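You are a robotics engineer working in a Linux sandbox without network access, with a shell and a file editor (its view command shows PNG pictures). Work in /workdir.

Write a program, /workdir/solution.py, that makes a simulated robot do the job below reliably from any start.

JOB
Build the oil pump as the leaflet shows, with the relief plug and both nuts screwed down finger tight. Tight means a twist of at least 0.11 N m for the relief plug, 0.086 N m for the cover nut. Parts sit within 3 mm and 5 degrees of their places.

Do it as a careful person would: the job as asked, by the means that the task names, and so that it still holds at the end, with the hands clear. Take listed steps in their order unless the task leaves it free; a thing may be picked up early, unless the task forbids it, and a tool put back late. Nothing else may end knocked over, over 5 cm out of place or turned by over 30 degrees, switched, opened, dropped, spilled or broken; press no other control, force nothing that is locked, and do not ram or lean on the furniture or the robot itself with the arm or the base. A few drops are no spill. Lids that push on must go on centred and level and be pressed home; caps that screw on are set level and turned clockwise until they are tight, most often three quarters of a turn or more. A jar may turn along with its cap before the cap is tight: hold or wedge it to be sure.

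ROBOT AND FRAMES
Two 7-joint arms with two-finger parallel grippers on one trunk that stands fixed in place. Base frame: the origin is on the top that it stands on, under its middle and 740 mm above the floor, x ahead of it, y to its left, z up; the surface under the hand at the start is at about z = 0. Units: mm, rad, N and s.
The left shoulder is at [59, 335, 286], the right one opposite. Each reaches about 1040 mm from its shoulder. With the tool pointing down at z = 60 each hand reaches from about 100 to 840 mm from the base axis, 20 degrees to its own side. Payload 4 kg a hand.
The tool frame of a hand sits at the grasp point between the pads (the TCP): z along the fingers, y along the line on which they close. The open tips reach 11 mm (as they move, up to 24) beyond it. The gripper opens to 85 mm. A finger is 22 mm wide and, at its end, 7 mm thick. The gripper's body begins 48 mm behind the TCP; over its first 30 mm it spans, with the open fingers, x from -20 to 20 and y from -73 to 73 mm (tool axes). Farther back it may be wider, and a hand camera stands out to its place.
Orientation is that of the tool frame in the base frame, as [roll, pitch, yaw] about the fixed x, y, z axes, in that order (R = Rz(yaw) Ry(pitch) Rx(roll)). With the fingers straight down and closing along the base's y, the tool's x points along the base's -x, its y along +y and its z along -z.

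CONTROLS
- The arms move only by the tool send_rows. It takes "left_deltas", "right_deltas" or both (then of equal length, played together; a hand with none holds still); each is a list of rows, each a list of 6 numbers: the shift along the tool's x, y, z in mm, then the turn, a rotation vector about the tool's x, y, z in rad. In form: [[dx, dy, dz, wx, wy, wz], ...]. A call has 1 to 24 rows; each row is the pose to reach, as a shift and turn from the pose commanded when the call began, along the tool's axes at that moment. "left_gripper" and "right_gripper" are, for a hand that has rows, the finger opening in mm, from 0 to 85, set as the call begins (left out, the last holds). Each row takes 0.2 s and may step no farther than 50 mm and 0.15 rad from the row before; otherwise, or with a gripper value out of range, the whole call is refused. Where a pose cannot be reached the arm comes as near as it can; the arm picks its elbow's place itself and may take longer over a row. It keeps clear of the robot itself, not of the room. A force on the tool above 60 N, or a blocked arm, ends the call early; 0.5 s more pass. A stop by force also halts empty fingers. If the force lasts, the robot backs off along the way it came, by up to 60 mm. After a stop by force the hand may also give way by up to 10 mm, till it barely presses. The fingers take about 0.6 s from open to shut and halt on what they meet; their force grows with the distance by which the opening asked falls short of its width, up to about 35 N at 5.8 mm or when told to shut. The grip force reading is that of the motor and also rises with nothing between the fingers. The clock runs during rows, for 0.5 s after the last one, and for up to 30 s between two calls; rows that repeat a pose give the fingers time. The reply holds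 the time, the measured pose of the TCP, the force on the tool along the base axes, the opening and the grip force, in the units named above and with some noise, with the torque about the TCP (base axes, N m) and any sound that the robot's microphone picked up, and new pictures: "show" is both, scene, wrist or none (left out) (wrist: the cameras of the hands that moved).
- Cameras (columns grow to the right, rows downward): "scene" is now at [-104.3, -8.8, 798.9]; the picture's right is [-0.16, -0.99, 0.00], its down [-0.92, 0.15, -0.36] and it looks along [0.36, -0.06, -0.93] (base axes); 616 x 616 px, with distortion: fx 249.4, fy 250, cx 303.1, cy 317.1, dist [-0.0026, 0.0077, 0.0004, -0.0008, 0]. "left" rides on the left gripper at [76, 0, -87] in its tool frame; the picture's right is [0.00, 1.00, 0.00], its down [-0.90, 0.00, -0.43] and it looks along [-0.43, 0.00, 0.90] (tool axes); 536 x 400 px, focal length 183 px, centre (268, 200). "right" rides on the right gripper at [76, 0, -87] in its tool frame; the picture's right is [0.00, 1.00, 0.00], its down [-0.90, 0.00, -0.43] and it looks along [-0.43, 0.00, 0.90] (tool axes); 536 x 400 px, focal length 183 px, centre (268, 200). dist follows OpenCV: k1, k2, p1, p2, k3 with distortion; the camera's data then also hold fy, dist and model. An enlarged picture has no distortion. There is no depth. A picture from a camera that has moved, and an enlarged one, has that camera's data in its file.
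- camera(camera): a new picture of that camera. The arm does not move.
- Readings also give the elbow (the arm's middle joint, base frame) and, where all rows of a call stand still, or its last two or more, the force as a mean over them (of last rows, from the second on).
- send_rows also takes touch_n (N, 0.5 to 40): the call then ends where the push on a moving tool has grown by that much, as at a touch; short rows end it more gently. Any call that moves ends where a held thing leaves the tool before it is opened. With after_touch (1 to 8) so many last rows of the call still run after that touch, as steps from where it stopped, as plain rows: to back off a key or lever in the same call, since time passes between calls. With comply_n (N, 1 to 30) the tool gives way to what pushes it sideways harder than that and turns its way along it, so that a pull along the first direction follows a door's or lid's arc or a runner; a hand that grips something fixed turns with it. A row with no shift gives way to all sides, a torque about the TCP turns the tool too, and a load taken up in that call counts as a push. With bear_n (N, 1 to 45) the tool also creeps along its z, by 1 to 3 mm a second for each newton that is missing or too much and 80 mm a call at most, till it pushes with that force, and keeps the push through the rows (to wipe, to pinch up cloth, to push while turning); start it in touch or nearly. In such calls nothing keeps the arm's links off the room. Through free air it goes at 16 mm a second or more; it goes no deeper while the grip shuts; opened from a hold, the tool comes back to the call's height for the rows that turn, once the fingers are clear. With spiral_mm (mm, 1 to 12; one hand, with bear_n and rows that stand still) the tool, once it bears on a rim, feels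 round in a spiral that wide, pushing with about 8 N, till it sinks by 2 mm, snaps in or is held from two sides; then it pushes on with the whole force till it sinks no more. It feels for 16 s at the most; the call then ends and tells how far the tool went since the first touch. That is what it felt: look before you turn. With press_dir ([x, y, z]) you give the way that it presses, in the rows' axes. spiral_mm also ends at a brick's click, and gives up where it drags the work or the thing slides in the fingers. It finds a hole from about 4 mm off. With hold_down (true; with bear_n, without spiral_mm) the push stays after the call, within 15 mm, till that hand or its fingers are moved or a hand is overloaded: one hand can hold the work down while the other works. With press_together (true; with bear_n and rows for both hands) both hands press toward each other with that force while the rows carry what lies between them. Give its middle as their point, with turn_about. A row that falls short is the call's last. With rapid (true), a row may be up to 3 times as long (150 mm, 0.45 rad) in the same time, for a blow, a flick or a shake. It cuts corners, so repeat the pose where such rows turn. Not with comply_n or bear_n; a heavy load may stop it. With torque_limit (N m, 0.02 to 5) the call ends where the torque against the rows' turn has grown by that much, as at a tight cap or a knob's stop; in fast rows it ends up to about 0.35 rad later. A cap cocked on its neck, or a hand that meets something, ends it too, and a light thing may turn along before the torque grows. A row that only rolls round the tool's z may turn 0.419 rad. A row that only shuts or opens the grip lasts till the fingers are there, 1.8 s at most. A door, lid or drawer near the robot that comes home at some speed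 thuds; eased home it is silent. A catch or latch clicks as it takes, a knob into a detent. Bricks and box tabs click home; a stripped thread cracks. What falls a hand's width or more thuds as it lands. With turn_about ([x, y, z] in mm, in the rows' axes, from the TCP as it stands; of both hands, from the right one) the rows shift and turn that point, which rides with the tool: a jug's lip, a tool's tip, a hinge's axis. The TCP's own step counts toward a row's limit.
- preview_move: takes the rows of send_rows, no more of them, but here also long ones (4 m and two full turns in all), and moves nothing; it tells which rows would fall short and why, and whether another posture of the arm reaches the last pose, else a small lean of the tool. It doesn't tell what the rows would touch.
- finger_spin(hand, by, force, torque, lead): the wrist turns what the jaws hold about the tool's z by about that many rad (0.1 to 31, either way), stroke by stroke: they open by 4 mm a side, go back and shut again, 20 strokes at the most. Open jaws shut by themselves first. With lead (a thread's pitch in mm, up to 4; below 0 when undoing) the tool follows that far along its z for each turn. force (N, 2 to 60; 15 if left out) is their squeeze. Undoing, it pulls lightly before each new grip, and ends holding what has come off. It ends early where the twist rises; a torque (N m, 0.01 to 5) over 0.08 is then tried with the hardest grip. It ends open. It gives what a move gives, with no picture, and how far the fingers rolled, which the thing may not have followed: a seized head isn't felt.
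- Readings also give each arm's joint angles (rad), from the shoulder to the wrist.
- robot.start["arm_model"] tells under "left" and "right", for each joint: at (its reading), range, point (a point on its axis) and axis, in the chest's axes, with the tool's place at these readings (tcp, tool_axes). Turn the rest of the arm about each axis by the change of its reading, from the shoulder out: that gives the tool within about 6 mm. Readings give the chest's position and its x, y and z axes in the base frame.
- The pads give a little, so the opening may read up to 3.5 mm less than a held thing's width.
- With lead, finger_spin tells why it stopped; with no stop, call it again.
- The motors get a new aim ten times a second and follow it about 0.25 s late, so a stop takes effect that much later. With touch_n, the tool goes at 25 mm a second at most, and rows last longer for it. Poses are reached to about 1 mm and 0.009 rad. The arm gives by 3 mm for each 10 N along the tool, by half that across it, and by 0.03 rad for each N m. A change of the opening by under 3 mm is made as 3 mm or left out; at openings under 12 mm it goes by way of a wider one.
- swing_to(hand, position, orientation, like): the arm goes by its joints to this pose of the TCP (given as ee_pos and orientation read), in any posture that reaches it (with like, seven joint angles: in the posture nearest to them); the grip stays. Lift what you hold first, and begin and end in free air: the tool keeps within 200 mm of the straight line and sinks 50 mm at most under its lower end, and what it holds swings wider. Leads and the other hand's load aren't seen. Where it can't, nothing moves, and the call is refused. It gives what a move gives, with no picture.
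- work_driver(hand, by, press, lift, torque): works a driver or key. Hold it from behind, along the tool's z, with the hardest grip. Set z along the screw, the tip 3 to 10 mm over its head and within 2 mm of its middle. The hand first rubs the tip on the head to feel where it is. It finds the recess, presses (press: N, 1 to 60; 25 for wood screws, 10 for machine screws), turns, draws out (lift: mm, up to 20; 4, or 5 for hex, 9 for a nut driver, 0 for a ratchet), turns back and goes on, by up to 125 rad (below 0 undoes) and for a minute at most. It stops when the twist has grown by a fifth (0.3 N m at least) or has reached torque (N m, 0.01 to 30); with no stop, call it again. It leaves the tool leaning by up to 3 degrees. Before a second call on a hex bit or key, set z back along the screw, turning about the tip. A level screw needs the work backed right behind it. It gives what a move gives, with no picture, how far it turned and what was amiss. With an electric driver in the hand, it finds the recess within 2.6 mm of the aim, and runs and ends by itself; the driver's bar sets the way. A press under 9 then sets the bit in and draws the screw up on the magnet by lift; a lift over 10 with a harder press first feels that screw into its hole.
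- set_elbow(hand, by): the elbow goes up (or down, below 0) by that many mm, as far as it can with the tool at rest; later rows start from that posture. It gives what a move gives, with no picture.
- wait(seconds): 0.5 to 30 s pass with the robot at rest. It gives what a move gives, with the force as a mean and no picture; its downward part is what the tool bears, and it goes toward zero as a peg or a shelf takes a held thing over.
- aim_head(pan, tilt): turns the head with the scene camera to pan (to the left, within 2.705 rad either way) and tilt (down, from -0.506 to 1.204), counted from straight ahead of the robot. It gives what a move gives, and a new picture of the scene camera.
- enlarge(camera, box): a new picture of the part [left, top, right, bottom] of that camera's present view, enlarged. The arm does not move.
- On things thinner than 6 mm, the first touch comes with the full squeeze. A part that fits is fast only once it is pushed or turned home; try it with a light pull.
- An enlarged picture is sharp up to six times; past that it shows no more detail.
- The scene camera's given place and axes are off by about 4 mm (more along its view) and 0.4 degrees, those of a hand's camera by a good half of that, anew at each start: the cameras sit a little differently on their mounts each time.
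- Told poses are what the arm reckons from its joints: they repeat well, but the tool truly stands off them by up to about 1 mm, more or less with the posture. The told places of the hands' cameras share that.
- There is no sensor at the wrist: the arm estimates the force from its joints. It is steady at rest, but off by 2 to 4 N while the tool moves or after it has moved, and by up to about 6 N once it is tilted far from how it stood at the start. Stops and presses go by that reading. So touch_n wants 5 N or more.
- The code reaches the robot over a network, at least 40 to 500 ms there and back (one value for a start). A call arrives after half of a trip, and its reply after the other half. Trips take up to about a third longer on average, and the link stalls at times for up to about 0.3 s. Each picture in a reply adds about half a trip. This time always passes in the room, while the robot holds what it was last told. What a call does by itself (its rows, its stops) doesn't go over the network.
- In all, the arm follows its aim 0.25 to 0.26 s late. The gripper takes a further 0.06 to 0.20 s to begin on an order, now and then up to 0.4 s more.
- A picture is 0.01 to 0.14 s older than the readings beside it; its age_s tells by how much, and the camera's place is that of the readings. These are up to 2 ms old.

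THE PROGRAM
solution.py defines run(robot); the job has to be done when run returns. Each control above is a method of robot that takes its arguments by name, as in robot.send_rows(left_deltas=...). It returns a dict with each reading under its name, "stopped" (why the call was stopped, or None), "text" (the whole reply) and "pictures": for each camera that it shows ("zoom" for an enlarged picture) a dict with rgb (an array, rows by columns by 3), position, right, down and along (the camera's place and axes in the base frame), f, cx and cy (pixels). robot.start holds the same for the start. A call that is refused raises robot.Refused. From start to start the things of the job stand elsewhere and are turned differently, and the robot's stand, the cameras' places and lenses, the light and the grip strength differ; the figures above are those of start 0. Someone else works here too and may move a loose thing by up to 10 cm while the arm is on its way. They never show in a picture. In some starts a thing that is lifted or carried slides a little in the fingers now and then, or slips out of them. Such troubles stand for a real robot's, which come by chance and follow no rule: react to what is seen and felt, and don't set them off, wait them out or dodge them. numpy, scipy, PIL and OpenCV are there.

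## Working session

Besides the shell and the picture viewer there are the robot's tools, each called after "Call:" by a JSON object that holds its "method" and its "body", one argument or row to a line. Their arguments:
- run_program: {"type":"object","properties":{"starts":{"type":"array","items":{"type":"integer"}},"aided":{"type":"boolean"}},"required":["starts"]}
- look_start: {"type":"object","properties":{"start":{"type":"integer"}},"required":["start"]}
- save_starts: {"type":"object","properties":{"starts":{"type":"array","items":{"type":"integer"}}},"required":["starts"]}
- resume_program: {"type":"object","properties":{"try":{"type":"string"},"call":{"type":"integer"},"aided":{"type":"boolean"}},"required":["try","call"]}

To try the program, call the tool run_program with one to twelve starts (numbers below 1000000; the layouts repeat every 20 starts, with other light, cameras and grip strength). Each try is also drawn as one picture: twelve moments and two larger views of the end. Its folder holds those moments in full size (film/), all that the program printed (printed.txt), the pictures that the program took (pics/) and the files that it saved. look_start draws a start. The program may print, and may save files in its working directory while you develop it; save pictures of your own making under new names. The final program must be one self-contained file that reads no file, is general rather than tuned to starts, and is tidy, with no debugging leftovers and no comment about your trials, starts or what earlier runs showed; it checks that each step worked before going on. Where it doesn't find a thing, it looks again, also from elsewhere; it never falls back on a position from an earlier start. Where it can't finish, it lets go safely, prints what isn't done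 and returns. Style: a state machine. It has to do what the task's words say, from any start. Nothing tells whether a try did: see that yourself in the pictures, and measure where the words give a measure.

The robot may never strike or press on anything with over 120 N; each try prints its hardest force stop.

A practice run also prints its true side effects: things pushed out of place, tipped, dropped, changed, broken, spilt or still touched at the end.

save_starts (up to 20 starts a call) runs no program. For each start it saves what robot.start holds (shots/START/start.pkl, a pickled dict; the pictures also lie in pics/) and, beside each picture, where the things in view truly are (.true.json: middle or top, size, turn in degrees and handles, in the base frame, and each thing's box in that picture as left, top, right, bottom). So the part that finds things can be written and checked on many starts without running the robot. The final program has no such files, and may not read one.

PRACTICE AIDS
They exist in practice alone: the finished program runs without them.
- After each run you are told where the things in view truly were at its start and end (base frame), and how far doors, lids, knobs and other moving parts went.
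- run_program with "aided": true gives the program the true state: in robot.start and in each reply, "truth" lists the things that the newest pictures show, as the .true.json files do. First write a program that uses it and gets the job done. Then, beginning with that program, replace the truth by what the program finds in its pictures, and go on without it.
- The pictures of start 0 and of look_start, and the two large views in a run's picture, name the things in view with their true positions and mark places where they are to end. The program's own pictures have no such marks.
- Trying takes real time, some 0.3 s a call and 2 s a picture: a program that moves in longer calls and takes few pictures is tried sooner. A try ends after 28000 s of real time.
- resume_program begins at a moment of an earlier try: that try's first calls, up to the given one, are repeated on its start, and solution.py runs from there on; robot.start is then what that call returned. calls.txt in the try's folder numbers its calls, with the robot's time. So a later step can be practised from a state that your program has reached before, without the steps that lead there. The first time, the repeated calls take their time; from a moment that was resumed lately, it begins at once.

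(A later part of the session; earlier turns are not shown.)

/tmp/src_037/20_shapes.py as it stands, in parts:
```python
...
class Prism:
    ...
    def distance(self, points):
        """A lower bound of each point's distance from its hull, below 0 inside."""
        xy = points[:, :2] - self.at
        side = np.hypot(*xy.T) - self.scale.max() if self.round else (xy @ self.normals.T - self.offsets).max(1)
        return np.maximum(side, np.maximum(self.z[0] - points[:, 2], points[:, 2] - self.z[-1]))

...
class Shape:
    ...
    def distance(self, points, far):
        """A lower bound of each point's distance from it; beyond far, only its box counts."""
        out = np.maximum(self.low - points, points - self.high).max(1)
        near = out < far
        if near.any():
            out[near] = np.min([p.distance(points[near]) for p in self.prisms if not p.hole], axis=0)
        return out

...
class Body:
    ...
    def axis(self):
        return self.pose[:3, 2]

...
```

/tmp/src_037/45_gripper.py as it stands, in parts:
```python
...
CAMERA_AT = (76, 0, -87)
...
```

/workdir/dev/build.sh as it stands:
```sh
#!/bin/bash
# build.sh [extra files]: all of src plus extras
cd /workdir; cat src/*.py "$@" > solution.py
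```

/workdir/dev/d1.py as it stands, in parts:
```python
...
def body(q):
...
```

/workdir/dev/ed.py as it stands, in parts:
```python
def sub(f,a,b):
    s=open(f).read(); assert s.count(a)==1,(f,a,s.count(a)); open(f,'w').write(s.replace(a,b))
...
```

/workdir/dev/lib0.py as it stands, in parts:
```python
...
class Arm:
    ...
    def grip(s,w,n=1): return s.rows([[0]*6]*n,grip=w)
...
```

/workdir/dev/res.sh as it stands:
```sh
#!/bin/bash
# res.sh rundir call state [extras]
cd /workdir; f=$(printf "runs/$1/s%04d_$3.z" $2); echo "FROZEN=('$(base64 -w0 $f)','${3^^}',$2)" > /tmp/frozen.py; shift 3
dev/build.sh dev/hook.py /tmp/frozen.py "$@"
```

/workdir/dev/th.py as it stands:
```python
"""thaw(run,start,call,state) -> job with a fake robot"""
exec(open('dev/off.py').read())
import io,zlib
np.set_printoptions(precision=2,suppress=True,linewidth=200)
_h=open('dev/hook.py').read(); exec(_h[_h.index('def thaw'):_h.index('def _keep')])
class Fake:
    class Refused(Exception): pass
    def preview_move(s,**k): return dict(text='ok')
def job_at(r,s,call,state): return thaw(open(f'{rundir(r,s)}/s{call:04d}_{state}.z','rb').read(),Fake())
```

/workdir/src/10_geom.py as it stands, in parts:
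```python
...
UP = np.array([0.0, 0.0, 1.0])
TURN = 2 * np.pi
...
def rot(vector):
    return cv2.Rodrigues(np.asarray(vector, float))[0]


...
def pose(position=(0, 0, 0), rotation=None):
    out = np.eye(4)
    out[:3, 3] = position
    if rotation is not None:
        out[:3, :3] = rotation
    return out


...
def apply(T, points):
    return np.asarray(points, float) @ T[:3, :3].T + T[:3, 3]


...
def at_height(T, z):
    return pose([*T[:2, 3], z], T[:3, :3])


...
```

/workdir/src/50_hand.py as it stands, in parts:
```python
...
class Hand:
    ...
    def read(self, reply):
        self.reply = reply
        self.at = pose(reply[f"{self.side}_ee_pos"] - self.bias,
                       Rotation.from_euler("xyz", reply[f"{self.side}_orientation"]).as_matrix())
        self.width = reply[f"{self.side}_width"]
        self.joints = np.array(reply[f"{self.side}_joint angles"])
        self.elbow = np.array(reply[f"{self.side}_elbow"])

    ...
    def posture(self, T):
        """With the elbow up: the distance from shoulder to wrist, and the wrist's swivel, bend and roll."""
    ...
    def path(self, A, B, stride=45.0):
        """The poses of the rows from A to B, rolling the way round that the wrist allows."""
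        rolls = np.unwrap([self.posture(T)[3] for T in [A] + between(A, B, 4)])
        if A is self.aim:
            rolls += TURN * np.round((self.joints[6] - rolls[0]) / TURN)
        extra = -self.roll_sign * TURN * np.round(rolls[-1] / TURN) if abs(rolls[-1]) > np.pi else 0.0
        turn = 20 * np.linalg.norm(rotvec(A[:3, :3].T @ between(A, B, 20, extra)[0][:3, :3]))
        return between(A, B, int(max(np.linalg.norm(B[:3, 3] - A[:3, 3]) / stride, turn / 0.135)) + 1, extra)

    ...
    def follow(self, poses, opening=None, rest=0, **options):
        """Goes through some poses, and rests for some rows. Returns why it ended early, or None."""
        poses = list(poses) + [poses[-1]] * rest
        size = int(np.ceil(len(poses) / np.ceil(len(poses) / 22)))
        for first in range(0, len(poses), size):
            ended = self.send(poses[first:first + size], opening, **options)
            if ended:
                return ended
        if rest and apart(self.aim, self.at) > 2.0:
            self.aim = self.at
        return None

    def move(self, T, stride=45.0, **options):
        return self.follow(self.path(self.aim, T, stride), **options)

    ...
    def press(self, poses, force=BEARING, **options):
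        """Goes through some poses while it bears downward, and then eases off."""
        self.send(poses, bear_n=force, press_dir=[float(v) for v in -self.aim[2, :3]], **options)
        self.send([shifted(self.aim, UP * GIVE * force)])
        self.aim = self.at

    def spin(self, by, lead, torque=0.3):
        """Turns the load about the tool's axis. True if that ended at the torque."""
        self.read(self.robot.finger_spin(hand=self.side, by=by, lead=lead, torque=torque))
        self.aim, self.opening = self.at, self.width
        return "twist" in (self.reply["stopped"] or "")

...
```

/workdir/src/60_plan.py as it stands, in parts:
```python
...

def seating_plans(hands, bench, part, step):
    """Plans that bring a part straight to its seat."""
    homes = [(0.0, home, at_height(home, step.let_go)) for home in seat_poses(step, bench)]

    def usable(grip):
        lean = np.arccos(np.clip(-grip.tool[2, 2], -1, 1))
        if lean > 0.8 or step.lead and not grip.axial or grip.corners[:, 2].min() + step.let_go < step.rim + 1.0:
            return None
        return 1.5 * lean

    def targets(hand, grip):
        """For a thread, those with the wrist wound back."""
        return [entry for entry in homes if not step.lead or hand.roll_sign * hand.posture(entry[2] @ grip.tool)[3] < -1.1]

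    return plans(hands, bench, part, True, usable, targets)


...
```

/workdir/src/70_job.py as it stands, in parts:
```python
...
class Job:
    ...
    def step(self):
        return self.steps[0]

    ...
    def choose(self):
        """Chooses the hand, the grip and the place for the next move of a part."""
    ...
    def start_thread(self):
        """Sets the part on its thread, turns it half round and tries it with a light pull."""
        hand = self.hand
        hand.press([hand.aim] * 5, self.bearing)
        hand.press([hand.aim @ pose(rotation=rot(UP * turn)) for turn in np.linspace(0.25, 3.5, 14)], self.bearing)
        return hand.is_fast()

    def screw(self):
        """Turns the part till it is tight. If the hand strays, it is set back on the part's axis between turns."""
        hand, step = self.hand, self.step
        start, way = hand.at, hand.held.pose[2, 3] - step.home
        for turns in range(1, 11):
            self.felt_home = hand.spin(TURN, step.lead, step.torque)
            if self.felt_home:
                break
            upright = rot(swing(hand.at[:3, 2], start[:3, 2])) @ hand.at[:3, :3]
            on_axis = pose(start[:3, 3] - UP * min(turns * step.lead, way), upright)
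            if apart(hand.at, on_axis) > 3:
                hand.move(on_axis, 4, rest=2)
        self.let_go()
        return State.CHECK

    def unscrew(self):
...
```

```bash
cd /workdir && python - <<'E'
exec(open('dev/ed.py').read())
sub('src/60_plan.py','''        """For a thread, those with the wrist wound back."""
        return [entry for entry in homes if not step.lead or hand.roll_sign * hand.posture(entry[2] @ grip.tool)[3] < -1.1]
''','''        """For a thread, those that leave the wrist the most room to turn."""
        rooms = [turning_room(hand, bench, T @ grip.tool) if step.lead else 0.0 for _, _, T in homes]
        return [entry for entry, room in zip(homes, rooms) if room > max(rooms) - 0.6]
''')
sub('src/60_plan.py','''def seating_plans(''','''def turning_room(hand, bench, T):
    """How far a hand can turn a screw from a pose, till its wrist is at its end or its camera at the robot's body."""
    turns = np.arange(0, 4.6, 0.1)
    camera = apply(T, np.c_[CAMERA_AT[0] * np.c_[np.cos(turns), np.sin(turns)], np.full(len(turns), CAMERA_AT[2])])
    blocked = np.min([body.distance(camera, 100) for body in bench.robot], axis=0) < 75
    return min(2.92 - hand.roll_sign * hand.posture(T)[3], turns[-1], *turns[blocked])


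def seating_plans(''')
sub('src/50_hand.py','''        """Turns the load about the tool's axis. True if that ended at the torque."""''','''        """Turns the load about the tool's axis. Returns why it ended early, or an empty text."""''')
sub('src/50_hand.py','''        return "twist" in (self.reply["stopped"] or "")''','''        return self.reply["stopped"] or ""''')
sub('src/70_job.py','''            self.felt_home = hand.spin(TURN, step.lead, step.torque)
            if self.felt_home:
                break
''','''            ended = hand.spin(TURN, step.lead, step.torque)
            self.felt_home = "twist" in ended
            if self.felt_home or "no room" in ended:
                break
''')
sub('src/70_job.py','''                hand.move(on_axis, 4, rest=2)
''','''                hand.move(on_axis, 4, rest=2)
        if not self.felt_home:
            self.failed.append((hand, hand.at))
''')
E
cat src/20_shapes.py | sed -n 1,203p; grep -h "spin" runs/0[34]*/log.txt | sed 's/.*tilt [0-9.]* w [0-9.]* [-0-9.]* [0-9]* //; s/ \[.*//' | sort | uniq -c
```

```text
# ----------------------------------------------------------------------------- shapes

def regular(corners):
    """A regular polygon with its flats at distance 1 and a corner on the x axis."""
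    a = np.arange(corners) * TURN / corners
    return np.c_[np.cos(a), np.sin(a)] / np.cos(np.pi / corners)


def rectangle(half_x, half_y):
    return np.array([[half_x, half_y], [-half_x, half_y], [-half_x, -half_y], [half_x, -half_y]], float)


def rounded(centres, radius):
    points = np.concatenate([np.asarray(c) + radius * regular(48) for c in centres])
    return cv2.convexHull(points.astype(np.float32))[:, 0].astype(float)


def toothed(flank, teeth):
    tooth = np.array([(x, -y) for x, y in flank] + list(flank[::-1]))
    return np.concatenate([tooth @ rot(UP * TURN * k / teeth)[:2, :2].T for k in range(teeth)])


class Prism:
    """An outline (None: the unit circle) drawn up along z through a profile of (z, scale)."""

    def __init__(self, outline, profile, at=(0, 0), hole=False, drawn=True):
        self.round = outline is None
        self.outline = regular(72) * np.cos(np.pi / 72) if self.round else np.asarray(outline, float)
        self.z, self.scale = np.array(profile, float).T
        self.at, self.hole, self.drawn = np.array(at, float), hole, drawn
        dense = np.concatenate([np.linspace(a, b, 200, endpoint=False) for a, b in self.sides()])
        angles = np.arctan2(dense[:, 1], dense[:, 0])
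        self.reach = np.interp(np.linspace(-np.pi, np.pi, 5761), angles, np.hypot(*dense.T), period=TURN)
        hull = cv2.convexHull((self.outline * self.scale.max()).astype(np.float32))[:, 0]
        self.normals = unit(np.roll(hull, -1, 0) - hull) @ [[0, -1], [1, 0]]
        self.offsets = np.sum(self.normals * hull, axis=1)

    def sides(self):
        return zip(self.outline, np.roll(self.outline, -1, 0))

    def contains(self, points):
        out = np.zeros(len(points), bool)
        near = np.flatnonzero((points[:, 2] > self.z[0]) & (points[:, 2] < self.z[-1]))
        x, y = (points[near, :2] - self.at).T
        limit = np.interp(points[near, 2], self.z, self.scale)
        if not self.round:
            limit = limit * self.reach[np.rint((np.arctan2(y, x) + np.pi) * 5760 / TURN).astype(int)]
        out[near] = x * x + y * y < limit * limit
        return out

    def distance(self, points):
        """A lower bound of each point's distance from its hull, below 0 inside."""
        xy = points[:, :2] - self.at
        side = np.hypot(*xy.T) - self.scale.max() if self.round else (xy @ self.normals.T - self.offsets).max(1)
        return np.maximum(side, np.maximum(self.z[0] - points[:, 2], points[:, 2] - self.z[-1]))

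    def ring(self, level_index):
        xy = self.at + self.outline * self.scale[level_index]
        return np.c_[xy, np.full(len(xy), self.z[level_index])]

    def creases(self, gap):
        """Points and directions along its rings and upright corners."""
        points, along = [], []
        for k in range(len(self.z)):
            ring = self.ring(k)
            step = np.roll(ring, -1, 0) - ring
            ends = np.r_[0, np.cumsum(np.linalg.norm(step, axis=1))]
            count = max(12, int(ends[-1] / gap))
            s = (np.arange(count) + 0.5) * ends[-1] / count
            i = np.searchsorted(ends, s) - 1
            points.append(ring[i] + unit(step[i]) * (s - ends[i])[:, None])
            along.append(unit(step[i]))
        step = unit(np.roll(self.outline, -1, 0) - self.outline)
        sharp = np.sum(step * np.roll(step, 1, 0), axis=1) < 0.6
        for k in range(len(self.z) - 1):
            for a, b in zip(self.ring(k)[sharp], self.ring(k + 1)[sharp]):
                points.append(line_points(a, b, gap))
                along.append(np.tile(unit(b - a), (len(points[-1]), 1)))
        return np.concatenate(points), np.concatenate(along)

    def limbs(self, eye, gap):
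        """Points and directions along the two lines where a round side turns away from the eye."""
        to_eye = eye[:2] - self.at
        points, along = [np.zeros((0, 3))], [np.zeros((0, 3))]
        for k in range(len(self.z) - 1):
            if self.scale[k] >= np.hypot(*to_eye):
                continue
            for side in (-1, 1):
                out = level(heading(to_eye) + side * np.arccos(self.scale[k] / np.hypot(*to_eye)))[:2]
                a, b = (np.r_[self.at + out * self.scale[j], self.z[j]] for j in (k, k + 1))
                points.append(line_points(a, b, gap))
                along.append(np.tile(unit(b - a), (len(points[-1]), 1)))
        return np.concatenate(points), np.concatenate(along)


def line_points(a, b, gap):
    count = int(np.linalg.norm(b - a) / gap)
    return a + (b - a) * ((np.arange(count) + 0.5) / max(count, 1))[:, None]


class Shape:
    """A rigid thing made of prisms; a later prism adds to or cuts from the earlier ones."""

    period = TURN  # it looks the same after this turn about its z axis (0: after any turn)

    def __init__(self, prisms, gap=1.0):
        self.prisms, self.gap = prisms, gap
        points, along = map(np.concatenate, zip(*[p.creases(gap) for p in prisms if p.drawn]))
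        a = unit(np.cross(along, [0.31, 0.17, 0.93]))
        b = np.cross(along, a)
        angles = np.arange(24) * TURN / 24
        filled = np.mean([self.contains(points + 0.25 * gap * (a * np.cos(t) + b * np.sin(t))) for t in angles], axis=0)
        keep = (filled > 0.03) & (filled < 0.97) & (abs(filled - 0.5) > 0.06)
        self.points, self.along = points[keep], along[keep]
        self.corners = np.concatenate([p.ring(k) for p in prisms if not p.hole for k in range(len(p.z))])
        self.low, self.high = self.corners.min(0), self.corners.max(0)
        self.middle = (self.low + self.high) / 2
        self.radius = float(np.linalg.norm(self.corners - self.middle, axis=1).max())

    def contains(self, points):
        out = np.zeros(len(points), bool)
        for prism in self.prisms:
            out[prism.contains(points)] = not prism.hole
        return out

    def distance(self, points, far):
        """A lower bound of each point's distance from it; beyond far, only its box counts."""
        out = np.maximum(self.low - points, points - self.high).max(1)
        near = out < far
        if near.any():
            out[near] = np.min([p.distance(points[near]) for p in self.prisms if not p.hole], axis=0)
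        return out

    def hides(self, points, eye):
        """Which points it hides from the eye; all in its own frame."""
        way = unit(eye - points) + 1e-9
        bounds = np.sort([(self.low - points) / way, (self.high - points) / way], axis=0)
        enter, leave = np.maximum(bounds[0].max(1), 0.5), bounds[1].min(1)
        crossing = np.flatnonzero(enter < leave)
        depths = enter[crossing, None] + (leave - enter)[crossing, None] * np.linspace(0.01, 0.99, 24) ** 1.7
        rays = points[crossing, None] + way[crossing, None] * depths[..., None]
        out = np.zeros(len(points), bool)
        out[crossing] = self.contains(rays.reshape(-1, 3)).reshape(depths.shape).any(1)
        return out

    def edges(self, eye):
        """The points and directions of the edges that show from the eye; all in its own frame."""
        limbs = [p.limbs(eye, self.gap) for p in self.prisms if p.round and p.drawn and not p.hole]
        points = np.concatenate([self.points] + [p for p, _ in limbs])
        along = np.concatenate([self.along] + [t for _, t in limbs])
        keep = ~self.hides(points + 0.05 * unit(eye - points), eye)
        return points[keep], along[keep]


@dataclass(eq=False)
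class Body:
    """A shape at a place."""
    shape: Shape
    pose: np.ndarray

    @property
    def middle(self):
        return apply(self.pose, self.shape.middle)

    @property
    def axis(self):
        return self.pose[:3, 2]

    @property
    def lowest(self):
        return float(apply(self.pose, self.shape.corners)[:, 2].min())

    def at(self, T):
        return Body(self.shape, T)

    def moved(self, motion):
        """The body after a motion. A round one is not turned about its own axis."""
        T = motion @ self.pose
        if not self.shape.period:
            T[:3, :3] = rot(swing(self.axis, T[:3, 2])) @ self.pose[:3, :3]
        return self.at(T)

    def distance(self, points, far=40.0):
        return self.shape.distance(apply(inverse(self.pose), points), far)

    def hides(self, points, eye):
        back = inverse(self.pose)
        return self.shape.hides(apply(back, points), apply(back, eye))

    def edges(self, eye, others=()):
        points, along = self.shape.edges(apply(inverse(self.pose), eye))
        points, along = apply(self.pose, points), along @ self.pose[:3, :3].T
        for other in others:
            shown = ~other.hides(points, eye)
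            points, along = points[shown], along[shown]
        return points, along

    def pieces(self):
        """The corners of each of its solid prisms."""
        return [apply(self.pose, np.concatenate([p.ring(k) for k in range(len(p.z))]))
                for p in self.shape.prisms if not p.hole]


    185 None
      9 the arm has no room for the strokes
     65 the twist at the wrist rose to the torque asked for
```

```bash
cd /workdir && cat > dev/t12.py <<'E'
exec(open('dev/th.py').read())
for r,s,c in ((40,129,405),(40,129,325),(40,129,454)):
    j=job_at(r,s,c,'choose'); t=time.time(); st=j.choose(); p=j.plan
    print(st,p.hand.side,p.seats,round(time.time()-t,1),'grasp roll',round(p.hand.posture(p.grasp)[3],2))
    for c,T in p.targets:
        P=at_height(T,j.step.let_go)@p.grip.tool
        print('   ',round(c,2),round(p.hand.posture(P)[3],2),round(turning_room(p.hand,j.bench,P),2))
E
python dev/t12.py; dev/res.sh 040_start129 405 choose
```

```text
State.GRASP right True 0.9 grasp roll 0.01
    1.07 -0.34 2.58
    1.38 -0.08 2.84
State.GRASP right True 4.0 grasp roll 1.93
    0.77 1.87 4.5
    0.79 2.14 4.5
    0.8 1.61 4.5
    0.82 1.35 4.27
    0.84 2.4 4.5
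    0.85 1.09 4.01
    0.88 2.66 4.5
State.GRASP right True 0.9 grasp roll -1.99
    1.2 -0.34 2.58
    1.56 -0.08 2.84
```

Call:
{"method": "resume_program", "body": {
  "try": "040_start129",
  "call": 405
}}

```text
start 129: the program ran to its end; ended at 1653 s after 98 calls; force stops 0; side effects: none; picture: runs/042_start129/film.png
truly, at the start (base frame, mm): drive gear middle [334.0, 230.0, 43.0], turned 134.0 degrees; idler gear middle [380.0, 400.0, 13.0], turned -82.0 degrees; relief plunger middle [76.0, 44.0, 10.0], turned -158.0 degrees; relief spring middle [315.0, 120.0, 16.0], turned 11.0 degrees; pump cover middle [351.0, 531.0, 14.0], turned 111.0 degrees; relief plug middle [266.0, 176.0, 23.0], turned 68.0 degrees; cover nut middle [100.0, 199.0, 8.0], turned 114.0 degrees; cover nut middle [284.0, -79.0, 6.0], turned -172.0 degrees; oil filter middle [580.0, 630.0, 55.0], turned -90.0 degrees; leaflet middle [496.0, 120.0, 133.0], turned -93.0 degrees; engine oil bottle middle [570.0, 750.0, 112.0], turned -82.0 degrees; relief valve holder middle [195.0, 15.0, 11.0], turned -90.0 degrees; pump gear holder middle [195.0, 445.0, 13.0], turned -90.0 degrees
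truly, at the end (base frame, mm): drive gear middle [200.0, 247.0, 61.0], turned 32.0 degrees; idler gear middle [200.0, 213.0, 45.0], turned -122.0 degrees; relief spring middle [266.0, 231.0, 54.0], turned 44.0 degrees; pump cover middle [351.0, 531.0, 14.0], turned 111.0 degrees; relief plug middle [266.0, 230.0, 82.0], turned -180.0 degrees; cover nut middle [176.0, 282.0, 71.0], turned 115.0 degrees; cover nut middle [224.0, 178.0, 71.0], turned -150.0 degrees; pump gear holder middle [195.0, 445.0, 13.0], turned -90.0 degrees
Trouble: the cover nut is not where it was
Trouble: the cover nut is not home
The pump is built.
clock 1653 views 12 real 498
```

```bash
cd /workdir; cut -c1-220 runs/042_start129/log.txt | head -90; grep -n "pump cover" runs/040_start129/log.txt | head -20
```

```text
   0.0 CHOOSE cover nut right
   0.0   plan right seat nut [294.41  45.94   6.  ] t0 lean 0.00 w 13.10 27.10 tips 3.35
   0.0 GRASP cover nut right
1135.9   hover 0 0.07 [-0.57  3.58 -0.01] [ 0.01  0.03 -1.71]
1135.9 TROUBLE grasp Trouble('the cover nut is not where it was')
1135.9 RECOVER cover nut right
1145.1    swing right [-0.3  -0.12  0.58  1.56  0.06  1.68  1.78] -> [-0.89 -0.08  0.07  1.54  0.    1.68  1.86] 2.40
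1150.4   spots 1 [('plung', 310, 51, 1.0)]
1166.7   spot 2 plunger [310.98  51.61  12.  ] 0.97 -> nut [311.07  51.71   6.  ] t0 0.80
1166.7 CHOOSE cover nut left
1166.7   plan right seat nut [311.07  51.71   6.  ] t0 lean 0.00 w 13.10 27.10 tips 3.35
1166.7 GRASP cover nut left
1183.0    swing left [-2.17  0.56 -2.05  1.52  0.52  1.86  1.11] -> [-1.02 -0.07 -0.05  1.53 -0.    1.68  1.87] 6.20
1191.0   hover 5 0.81 [-0.35 -0.39 -0.08] [ 0.19  0.22 -1.41]
1194.5    send 8 touch_n at [311.17  50.86  27.89] err [ 0.23  0.48 -0.13] [-0.16 -0.02  0.22] w 27.20 F [ 1.8 -1.9 -2.1] 
1195.7    send 1  at [311.17  50.86  27.99] err [ 0.23  0.48 -0.23] [-0.16 -0.02  0.22] w 12.70 F [ 1.7 -2.  -1.8] 
1195.7 CARRY cover nut right
1200.9    send 20  foot [-52.51 -22.37  80.41] err [ 1.25  1.06 -0.42] [-0.21 -0.    0.21] w 12.70 F [1.4 0.9 0.6] 
1200.9 SEAT cover nut right
1200.9   in hand 6 0.75 0.73 shift [-0.06  0.07 -0.1 ] turn [ 0.01 -0.39 -0.11]
1200.9   pump 0.47 [-0.47 -0.04  0.  ] [-0.11]
1202.9    send 3  foot [-51.52 -24.88  75.11] err [-0.59 -0.09  0.38] [ 0.1   0.01 -0.01] w 12.70 F [ 1.2 -1.5  1.3] 
1204.7    send 5 bear_n,press_dir foot [-51.87 -24.46  72.71] err [-0.15  0.1   2.78] [ 0.1   0.12 -0.01] w 12.70 F [ 0.9 -4.   9.6] 
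1205.6    send 1  foot [-51.87 -24.46  72.71] err [-0.03  0.    3.  ] [0. 0. 0.] w 12.70 F [ 1.1 -2.8  6.5] 
1211.1    send 14 bear_n,press_dir foot [-52.38 -24.2   71.32] err [ 0.06 -0.22  1.4 ] [ -0.23   0.02 -14.73] w 12.70 F [ 1.5 -2.2  7.3] right hand out of reach, approached as far as the arm can right hand out of reach, 
1212.1    send 1  foot [-52.38 -24.2   71.32] err [ 0.03 -0.02  3.  ] [0. 0. 0.] w 12.70 F [ 1.8 -1.1  4.5] 
1216.1    send 16  foot [-51.91 -24.85  71.71] err [-0.11 -0.08  0.96] [-0.43 -0.13  0.17] w 12.70 F [ 1.  -1.6  2.9] 
1219.6    send 16  foot [-51.59 -24.56  71.81] err [ 0.17 -0.36  2.22] [ 0.02 -0.35 18.62] w 12.70 F [0.8 1.8 0.4] right hand out of reach, approached as far as the arm can right hand out of reach, approached as far as t
1220.5    send 1  foot [-51.84 -24.4   71.81] err [ 0.18  0.24 -4.  ] [0.06 0.11 0.11] w 12.70 F [ 0.2 -0.3  6.2] 
1220.5 SCREW cover nut right
1264.0    spin (6.283185307179586, 1.25, 0.15) foot [-52.31 -24.73  70.01] tilt 0.89 w 21.10 6.28 6 None [-1.47 -1.02 -2.35  1.08 -0.69  1.27 -1.3 ] [  7.  28. 501.]
1310.2    spin (6.283185307179586, 1.25, 0.15) foot [-51.95 -23.95  70.11] tilt 0.78 w 21.10 6.28 5 None [-1.5  -1.   -2.44  1.08 -0.61  1.24 -1.33] [ 19.  25. 509.]
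1351.4    spin (6.283185307179586, 1.25, 0.15) foot [-42.48 -22.    74.12] tilt 1.36 w 21.10 6.28 4 None [-1.42 -1.04 -2.24  1.12 -0.77  1.29 -2.28] [-12.  28. 496.]
1353.2    send 5  foot [-52.74 -24.91  68.02] err [-0.23  0.16  0.05] [-0.06 -0.17 -0.06] w 21.10 F [ 0.8 -1.1 -1.5] 
1400.5    spin (6.283185307179586, 1.25, 0.15) foot [-52.6  -24.24  73.12] tilt 1.12 w 21.10 6.28 5 None [-1.41 -1.07 -2.19  1.06 -0.81  1.34 -2.29] [-13.  35. 482.]
1402.1    send 4  foot [-51.85 -25.26  66.91] err [ 0.49  0.61 -0.1 ] [-0.19 -0.   -0.11] w 21.10 F [ 0.9 -0.5 -0.9] 
1441.9    spin (6.283185307179586, 1.25, 0.15) foot [-45.73 -12.14  69.41] tilt 0.84 w 0.00 3.07 3 the grip shut on nothing [-1.73 -0.92 -2.96  1.11 -0.16  1.11 -0.43] [ 96.   3. 542.]
1443.8    send 6  foot [-46.49 -12.46  69.51] err [ 4.63 11.98 -3.98] [-1.06  0.27  0.29] w 0.00 F [ 13.5 -10.    6.1] 
1446.1    spin (6.283185307179586, 1.25, 0.15) foot [-44.39 -13.86  69.81] tilt 0.35 w 0.00 0.00 0 the jaws are shut, and hold nothing [-1.67 -0.93 -2.82  1.09 -0.28  1.15 -0.36] [ 76.   9. 535.]
1448.0    send 6  foot [-45.04 -14.14  69.51] err [ 2.59 11.74 -4.56] [-1.17 -0.08  0.29] w 0.00 F [ 12.  -14.    7.5] 
1450.3    spin (6.283185307179586, 1.25, 0.15) foot [-42.79 -15.45  70.11] tilt 0.57 w 0.00 0.00 0 the jaws are shut, and hold nothing [-1.61 -0.95 -2.68  1.09 -0.39  1.18 -0.3 ] [ 55.  14. 529.]
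1452.2    send 6  foot [-43.36 -15.6   69.22] err [ 0.47 11.8  -4.27] [-1.34 -0.43  0.51] w 0.00 F [  9.3 -20.2  10.7] 
1454.4    spin (6.283185307179586, 1.25, 0.15) foot [-40.65 -17.41  69.91] tilt 0.32 w 0.00 0.00 0 the jaws are shut, and hold nothing [-1.58 -0.95 -2.62  1.1  -0.45  1.19 -0.26] [ 45.  16. 526.]
1456.3    send 6  foot [-41.82 -17.13  69.52] err [-1.67 11.9  -4.58] [-1.05 -0.54  0.28] w 0.00 F [  6.1 -22.8   9.8] 
1458.5    spin (6.283185307179586, 1.25, 0.15) foot [-40.71 -17.35  70.21] tilt 0.36 w 0.00 0.00 0 the jaws are shut, and hold nothing [-1.57 -0.95 -2.61  1.11 -0.46  1.19 -0.26] [ 43.  15. 526.]
1460.5    send 6  foot [-41.82 -17.13  69.22] err [-1.65 11.91 -4.28] [-1.05 -0.54  0.17] w 0.00 F [  3.6 -18.4  11.1] 
1462.7    spin (6.283185307179586, 1.25, 0.15) foot [-39.84 -18.41  70.11] tilt 0.52 w 0.00 0.00 0 the jaws are shut, and hold nothing [-1.57 -0.96 -2.6   1.1  -0.46  1.2  -0.26] [ 42.  17. 524.]
1464.6    send 6  foot [-41.32 -17.93  69.22] err [-2.59 11.67 -4.29] [-1.05 -0.54  0.23] w 0.00 F [  6.  -22.9  10.5] 
1466.7    send 1  foot [-39.68 -16.13  68.82] err [0.11 2.26 0.43] [-0.34 -0.06  0.06] w 21.60 F [ 3.1 -2.8 -3.1] 
1468.1 CHECK cover nut right
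1483.9   in seat 7 0.80 [ 0.02 -0.18  1.83] turn [ 0.06  0.28 44.57] colour 1.00
1483.9 CHOOSE cover nut right
1483.9   plan right seat nut [175.65 281.99  72.84] t0 lean 0.28 w 13.10 27.10 tips 3.35
1483.9 GRASP cover nut right
1498.0    swing right [-2.17  0.56 -2.05  1.51  0.52  1.87  1.11] -> [-1.04 -0.08 -0.06  1.54 -0.01  1.68  1.87] 6.20
1498.0   PREVIEW [175.76 282.01  94.68] right hand would fall short: row 20, 21, 22 (row 20: the arm would meet the other arm; short by 45.0 mm and 0.052 rad; no clear posture reaches the last pose from here; it does wit
1498.0   PREVIEW [175.76 282.01  94.68] right hand would fall short: row 21, 22, 23, 24 (row 21: the arm would meet the other arm; short by 39.0 mm and 0.105 rad; no clear posture reaches the last pose from here; it does
1498.0   PREVIEW [175.76 282.01  94.68] right hand would fall short: row 22, 23, 24 (row 22: the arm would meet the other arm; short by 5.0 mm and 0.017 rad; no clear posture reaches the last pose from here; it does with
1498.0 CHOOSE cover nut right
1498.0   plan right seat nut [175.65 281.99  72.84] t0 lean 0.28 w 13.10 27.10 tips 3.35
1498.0 GRASP cover nut right
1507.5   hover 9 0.87 [-0.4  -0.1   0.05] [0.11 0.09 1.45]
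1511.8    send 8 touch_n at [175.17 282.86  94.59] err [-0.45 -0.91  0.14] [0.06 0.13 0.38] w 26.70 F [ 0.  -1.3  0.7] 
1513.0    send 1  at [174.27 282.36  94.09] err [-0.75  0.71  0.5 ] [-0.13 -0.06 -0.  ] w 12.70 F [-0.2 -3.   0.7] 
1514.5    send 4  foot [-52.24 -25.24  66.37] err [-0.73  0.71  4.5 ] [-0.13 -0.06 -0.11] w 12.70 F [-0.4  0.2 -6.9] 
1515.4    send 1  foot [-52.25 -25.2   66.37] err [ 0.08 -0.02 -4.  ] [-0.   -0.11 -0.  ] w 12.70 F [-1.2 -2.2  0.5] 
1515.4 SCREW cover nut right
1575.2    spin (6.283185307179586, 1.25, 0.15) foot [-52.37 -24.62  64.57] tilt 0.94 w 21.10 6.28 6 None [-1.49 -1.03 -2.38  1.07 -0.69  1.26 -1.21] [ 13.  30. 499.]
1627.0    spin (6.283185307179586, 1.25, 0.15) foot [-51.82 -24.11  64.87] tilt 1.22 w 21.10 3.65 7 the twist at the wrist rose to the torque asked for [-1.59 -0.96 -2.67  1.1  -0.43  1.16 -2.16] [ 51.  16. 526.]
1627.9    send 1  foot [-51.82 -24.11  64.87] err [0. 0. 0.] [0. 0. 0.] w 21.10 F [ 1.3 -0.9 -0.5] 
1629.2 CHECK cover nut right
1637.5   in seat 10 0.84 [-0.14 -0.03  0.24] turn [ 0.37  0.07 24.59] colour 0.95
1637.5 FINISH  right
1653.1    swing right [-1.93  0.77 -2.22  1.52  0.67  2.05  0.79] -> [-1.   -0.07 -0.03  1.54 -0.    1.68  1.87] 6.60
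143: 754.7 CHOOSE pump cover left
145: 754.7 GRASP pump cover left
149: 772.2 CARRY pump cover left
152: 781.3 SEAT pump cover left
162: 794.6 CHECK pump cover left
```

View /workdir/runs/042_start129/film.png

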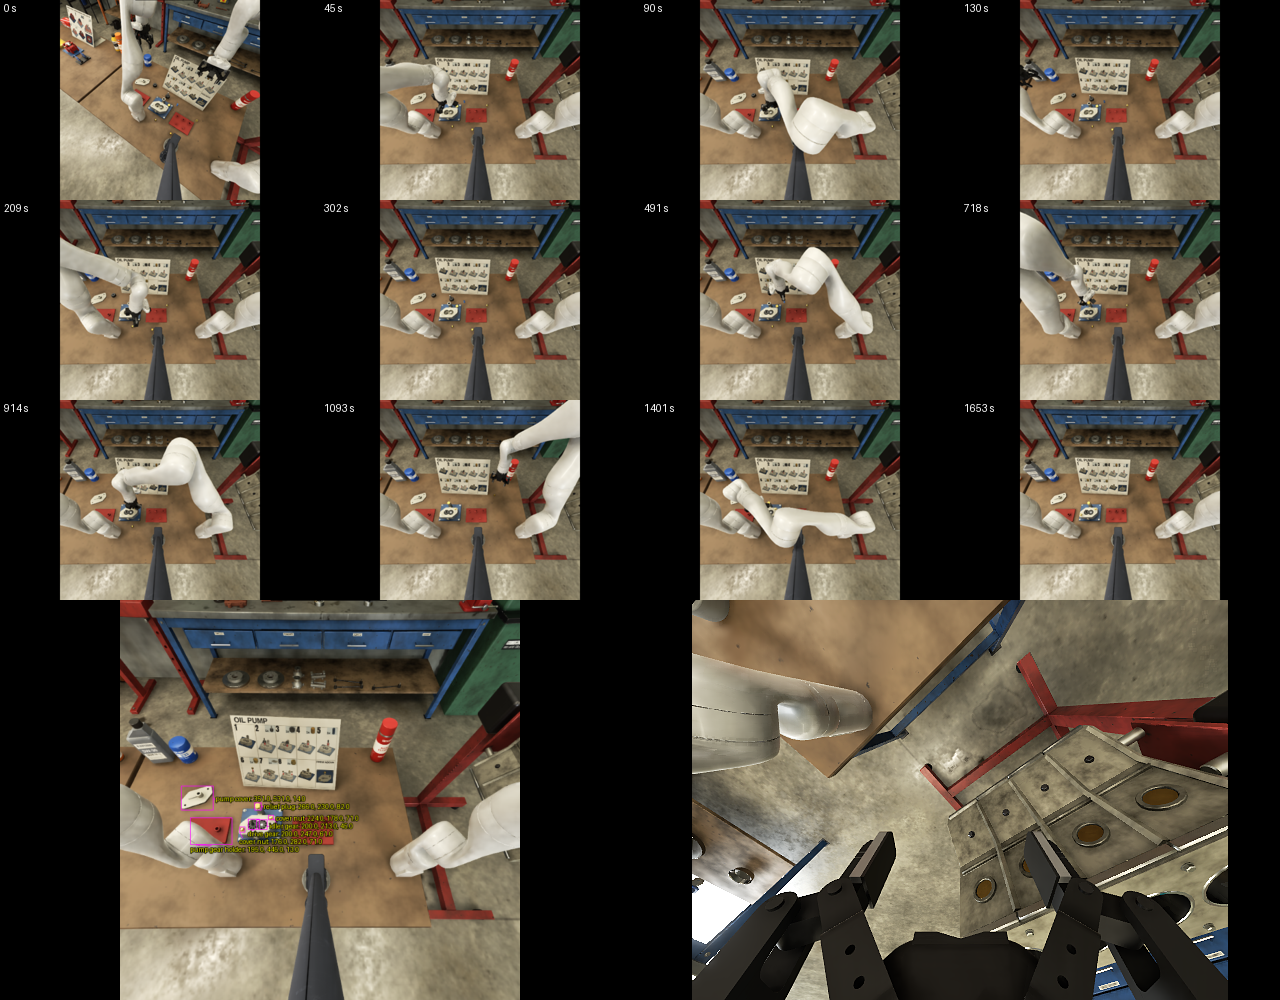

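```bash
cd /workdir && python - <<'E'
exec(open('dev/ed.py').read())
sub('src/70_job.py','''            if self.felt_home or "no room" in ended:
''','''            if ended:
''')
sub('src/50_hand.py','''        extra = -self.roll_sign * TURN * np.round(rolls[-1] / TURN) if abs(rolls[-1]) > np.pi else 0.0
''','''        overwound = abs(rolls[-1]) > max(np.pi, abs(rolls[0]) + 0.1)
        extra = -self.roll_sign * TURN * np.round(rolls[-1] / TURN) if overwound else 0.0
''')
sub('src/70_job.py','''        hand.press([hand.aim @ pose(rotation=rot(UP * turn)) for turn in np.linspace(0.25, 3.5, 14)], self.bearing)
''','''        turns = np.arange(1, 15) / 14 * min(3.5, 2.8 - hand.roll_sign * hand.joints[6])
        hand.press([hand.aim @ pose(rotation=rot(UP * turn)) for turn in turns], self.bearing)
''')
E
grep -n "def _sp" -A3 dev/hook.py; awk 'length>120{print FILENAME": "FNR": "length}' src/*.py; cat src/42_parts.py; python -m pyflakes --version
```

```text
47:def _sp(self,*a):
48-    r=_spin(self,*a); log('   spin',a,'foot',apply(inverse(JOB[0].bench.pump.pose),self.held.pose[:3,3]),'tilt',float(np.degrees(np.arccos(-self.at[2,2]))),'w',float(self.width),self.reply.get('fingers rolled'),self.reply.get('strokes'),self.reply['stopped'],self.joints,self.elbow.round()); return r
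49-Hand.spin=_sp
50-_rec=recognise
src/35_fit.py: 95: 121
src/42_parts.py: 74: 122
src/48_bench.py: 18: 123
src/60_plan.py: 113: 121
src/60_plan.py: 207: 126
src/60_plan.py: 219: 121
src/70_job.py: 143: 123
src/70_job.py: 171: 121
src/70_job.py: 419: 122
# ----------------------------------------------------------------------------- finding the parts

# Parts that look alike from afar, with the area that they cover and the height of its middle.
LOOKALIKES = (((PLUNGER, PLUG, NUT), 250, 12), ((DRIVE, IDLER), 1400, 25), ((SPRING,), 350, 15), ((COVER,), 7500, 8))
CLOSE = (3, 2, 1.2, 0.8, 0.6)  # the reaches of a fit in close views


@dataclass(eq=False)
class Spot:
    """A place where one of some kinds of part may be, within reach of its middle."""
    kinds: tuple
    middle: np.ndarray
    merit: float
    reach: float = 20.0


def spots_in(view, bench, wanted):
    """The patches in a view that no known thing accounts for and that may be parts of the wanted kinds."""
    size = view.pixel_size(view.on_level(view.size / 2, 0))

    def area_of(pieces, margin):
        return grown(view.cover(pieces), margin / size)

    plate, metal = area_of(bench.pump.pieces()[:1], 3), area_of(bench.pump.pieces()[1:], 2)
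    bodies = bench.parts + bench.seated + bench.robot + [bench.leaflet]
    known = area_of([piece for body in bodies if body for piece in body.pieces()], 3)
    plain = view.colours["bench"] | view.colours["red"] | plate | metal | known | ~view.clear
    for kinds, usual, height in LOOKALIKES:
        if not set(kinds) & set(wanted):
            continue
        colour = kinds[0].colour
        mask = view.colours[colour] & ~known & {"brass": True, "grey": ~metal, "blue": ~plate & ~metal}[colour]
        thin = np.sqrt(usual) / (9 if colour == "grey" else 12) / size
        gap = (5.0 if SPRING in kinds else 1.5) / size  # seen from its end, the spring is a thin ring
        mask = grown(grown(grown(grown(mask, gap), -gap), -thin), thin)
        for middle, area, region in blobs(view, mask, height, usual / 8, usual * 3.5):
            around = grown(region, 16 / size) & ~grown(region, 8 / size)
            merit = (share(plain, around) ** 3 * min(1.0, area / usual) ** 0.5
                     * np.exp(-(spread(middle, bench.pump.middle) / 560) ** 4))
            if merit > 0.1 and middle[0] > -20:
                yield Spot(kinds, middle, merit, 20.0 if area > 0.6 * usual else 12 + np.sqrt(usual) / 2)


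def attitudes(kind, tilts):
    """The rotations of a part with its axis at some tilts from the vertical."""
    rotations = []
    for tilt in tilts:
        if tilt == 0 or tilt == np.pi and not kind.two_ended:
            turns = yaws(int(kind.period * kind.radius / 5) + 3, kind.period) if kind.period else [np.eye(3)]
            rotations += [turn @ rot([0, tilt, 0]) for turn in turns]
        elif kind is not COVER and (tilt < 1.7 or not kind.two_ended):
            spins = yaws(int(kind.period / 0.3), kind.period) if kind.period else [np.eye(3)]
            rotations += [turn @ rot([0, tilt, 0]) @ spin for turn in yaws(12 if tilt < 0.5 else 24) for spin in spins]
    return rotations


def colour_share(part, views, others):
    """The share of the part's outline in the views that has its colour."""
    shares = []
    for view in views:
        points = seen_edges(part, view, others)[0]
        coloured = grown(view.colours[part.shape.colour], 2 / view.pixel_size(part.middle))
        shares.extend(coloured[view.index(view.project(points))])
    return float(np.mean(shares or [0]))


def plausible(part, views, others, pump):
    """Whether a part has its colour and lies neither in the bench nor in the pump. A spring has to show coils."""
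    core = part.middle + 0.7 * (apply(part.pose, part.shape.corners) - part.middle)
    if part.lowest < -4 or PUMP.contains(apply(inverse(pump.pose), core)).mean() > 0.15:
        return False
    if part.shape is SPRING:
        inner = apply(part.pose, lattice((2, 2, 12), 2) + SPRING.middle)
        gaps = [view.edge_distances[(slice(None), *view.index(view.project(inner)))].min(0) * view.pixel_size(part.middle)
                for view in views]
        if np.mean(np.array(gaps) < 1.0) < 0.7:
            return False
    return colour_share(part, views, others) > 0.3


def recognise(spot, views, bench):
    """The part that the views show at a spot, or None. Of several that fit, the one with the most edge confirmed."""
    others = bench.near(spot.middle, spot.reach + 60)
    levels = [0.0, 11.0] + [BODY_TOP + 4] * (spread(spot.middle, bench.pump.middle) < 80)
    found = []
    for tilts in ((0, 0.38, 1.66, np.pi), (0.8, 1.25, 2.1, 2.7)):
        for kind, tilt in itertools.product(spot.kinds, tilts):
            flat = lattice((spot.reach, spot.reach, 0), 2 if kind.radius < 40 else 3)
            offsets = np.concatenate([flat + UP * z for z in levels])
            guesses = search(kind, attitudes(kind, [tilt]), spot.middle * [1, 1, 0], offsets, views, 1.5, keep=3,
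                             colour=kind.colour)
            if kind is DRIVE and 1 < tilt < 2:  # its teeth look the same with the shaft the other way round
                guesses += [guess.at(guess.pose @ pose(53 * UP, rot([np.pi, 0, 0]))) for guess in guesses]
            for guess in guesses:
                part = refined(guess, views, CLOSE, FREE, others)
                hits = confirmed(part, views, others)
                if hits.mean() > 0.47 and plausible(part, views, others, bench.pump):
                    found.append((np.sum(hits - 0.4) * kind.gap, hits.mean(), part))
        if found and max(found, key=lambda entry: entry[0])[1] > 0.55:
            break
    return settled(max(found, key=lambda entry: entry[0])[2]) if found else None


def settled(part):
    """The part as it must rest, if it nearly does: level, or on the level of what it stands on."""
    kind, middle, rotation = part.shape, part.middle, part.pose[:3, :3]
    if kind.two_ended and part.axis[2] < 0:
        rotation = rotation @ rot([np.pi, 0, 0])
    if abs(rotation[2, 2]) > 0.995:
        rotation = rot(swing(rotation[:, 2], UP * np.sign(rotation[2, 2]))) @ rotation
    elif not kind.period:
        rotation = rot(UP * heading(rotation[:, 2])) @ rot([0, angle_between(rotation[:, 2], UP), 0])
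    part = part.at(pose(middle - rotation @ kind.middle, rotation))
    drop = min((part.lowest - z for z in (0.0, HOLDER_TOP, PLATE_TOP)), key=abs)
    return part.at(shifted(part.pose, -UP * drop)) if abs(drop) < 1.0 or part.lowest < 3 else part
python3.13: No module named pyflakes
```

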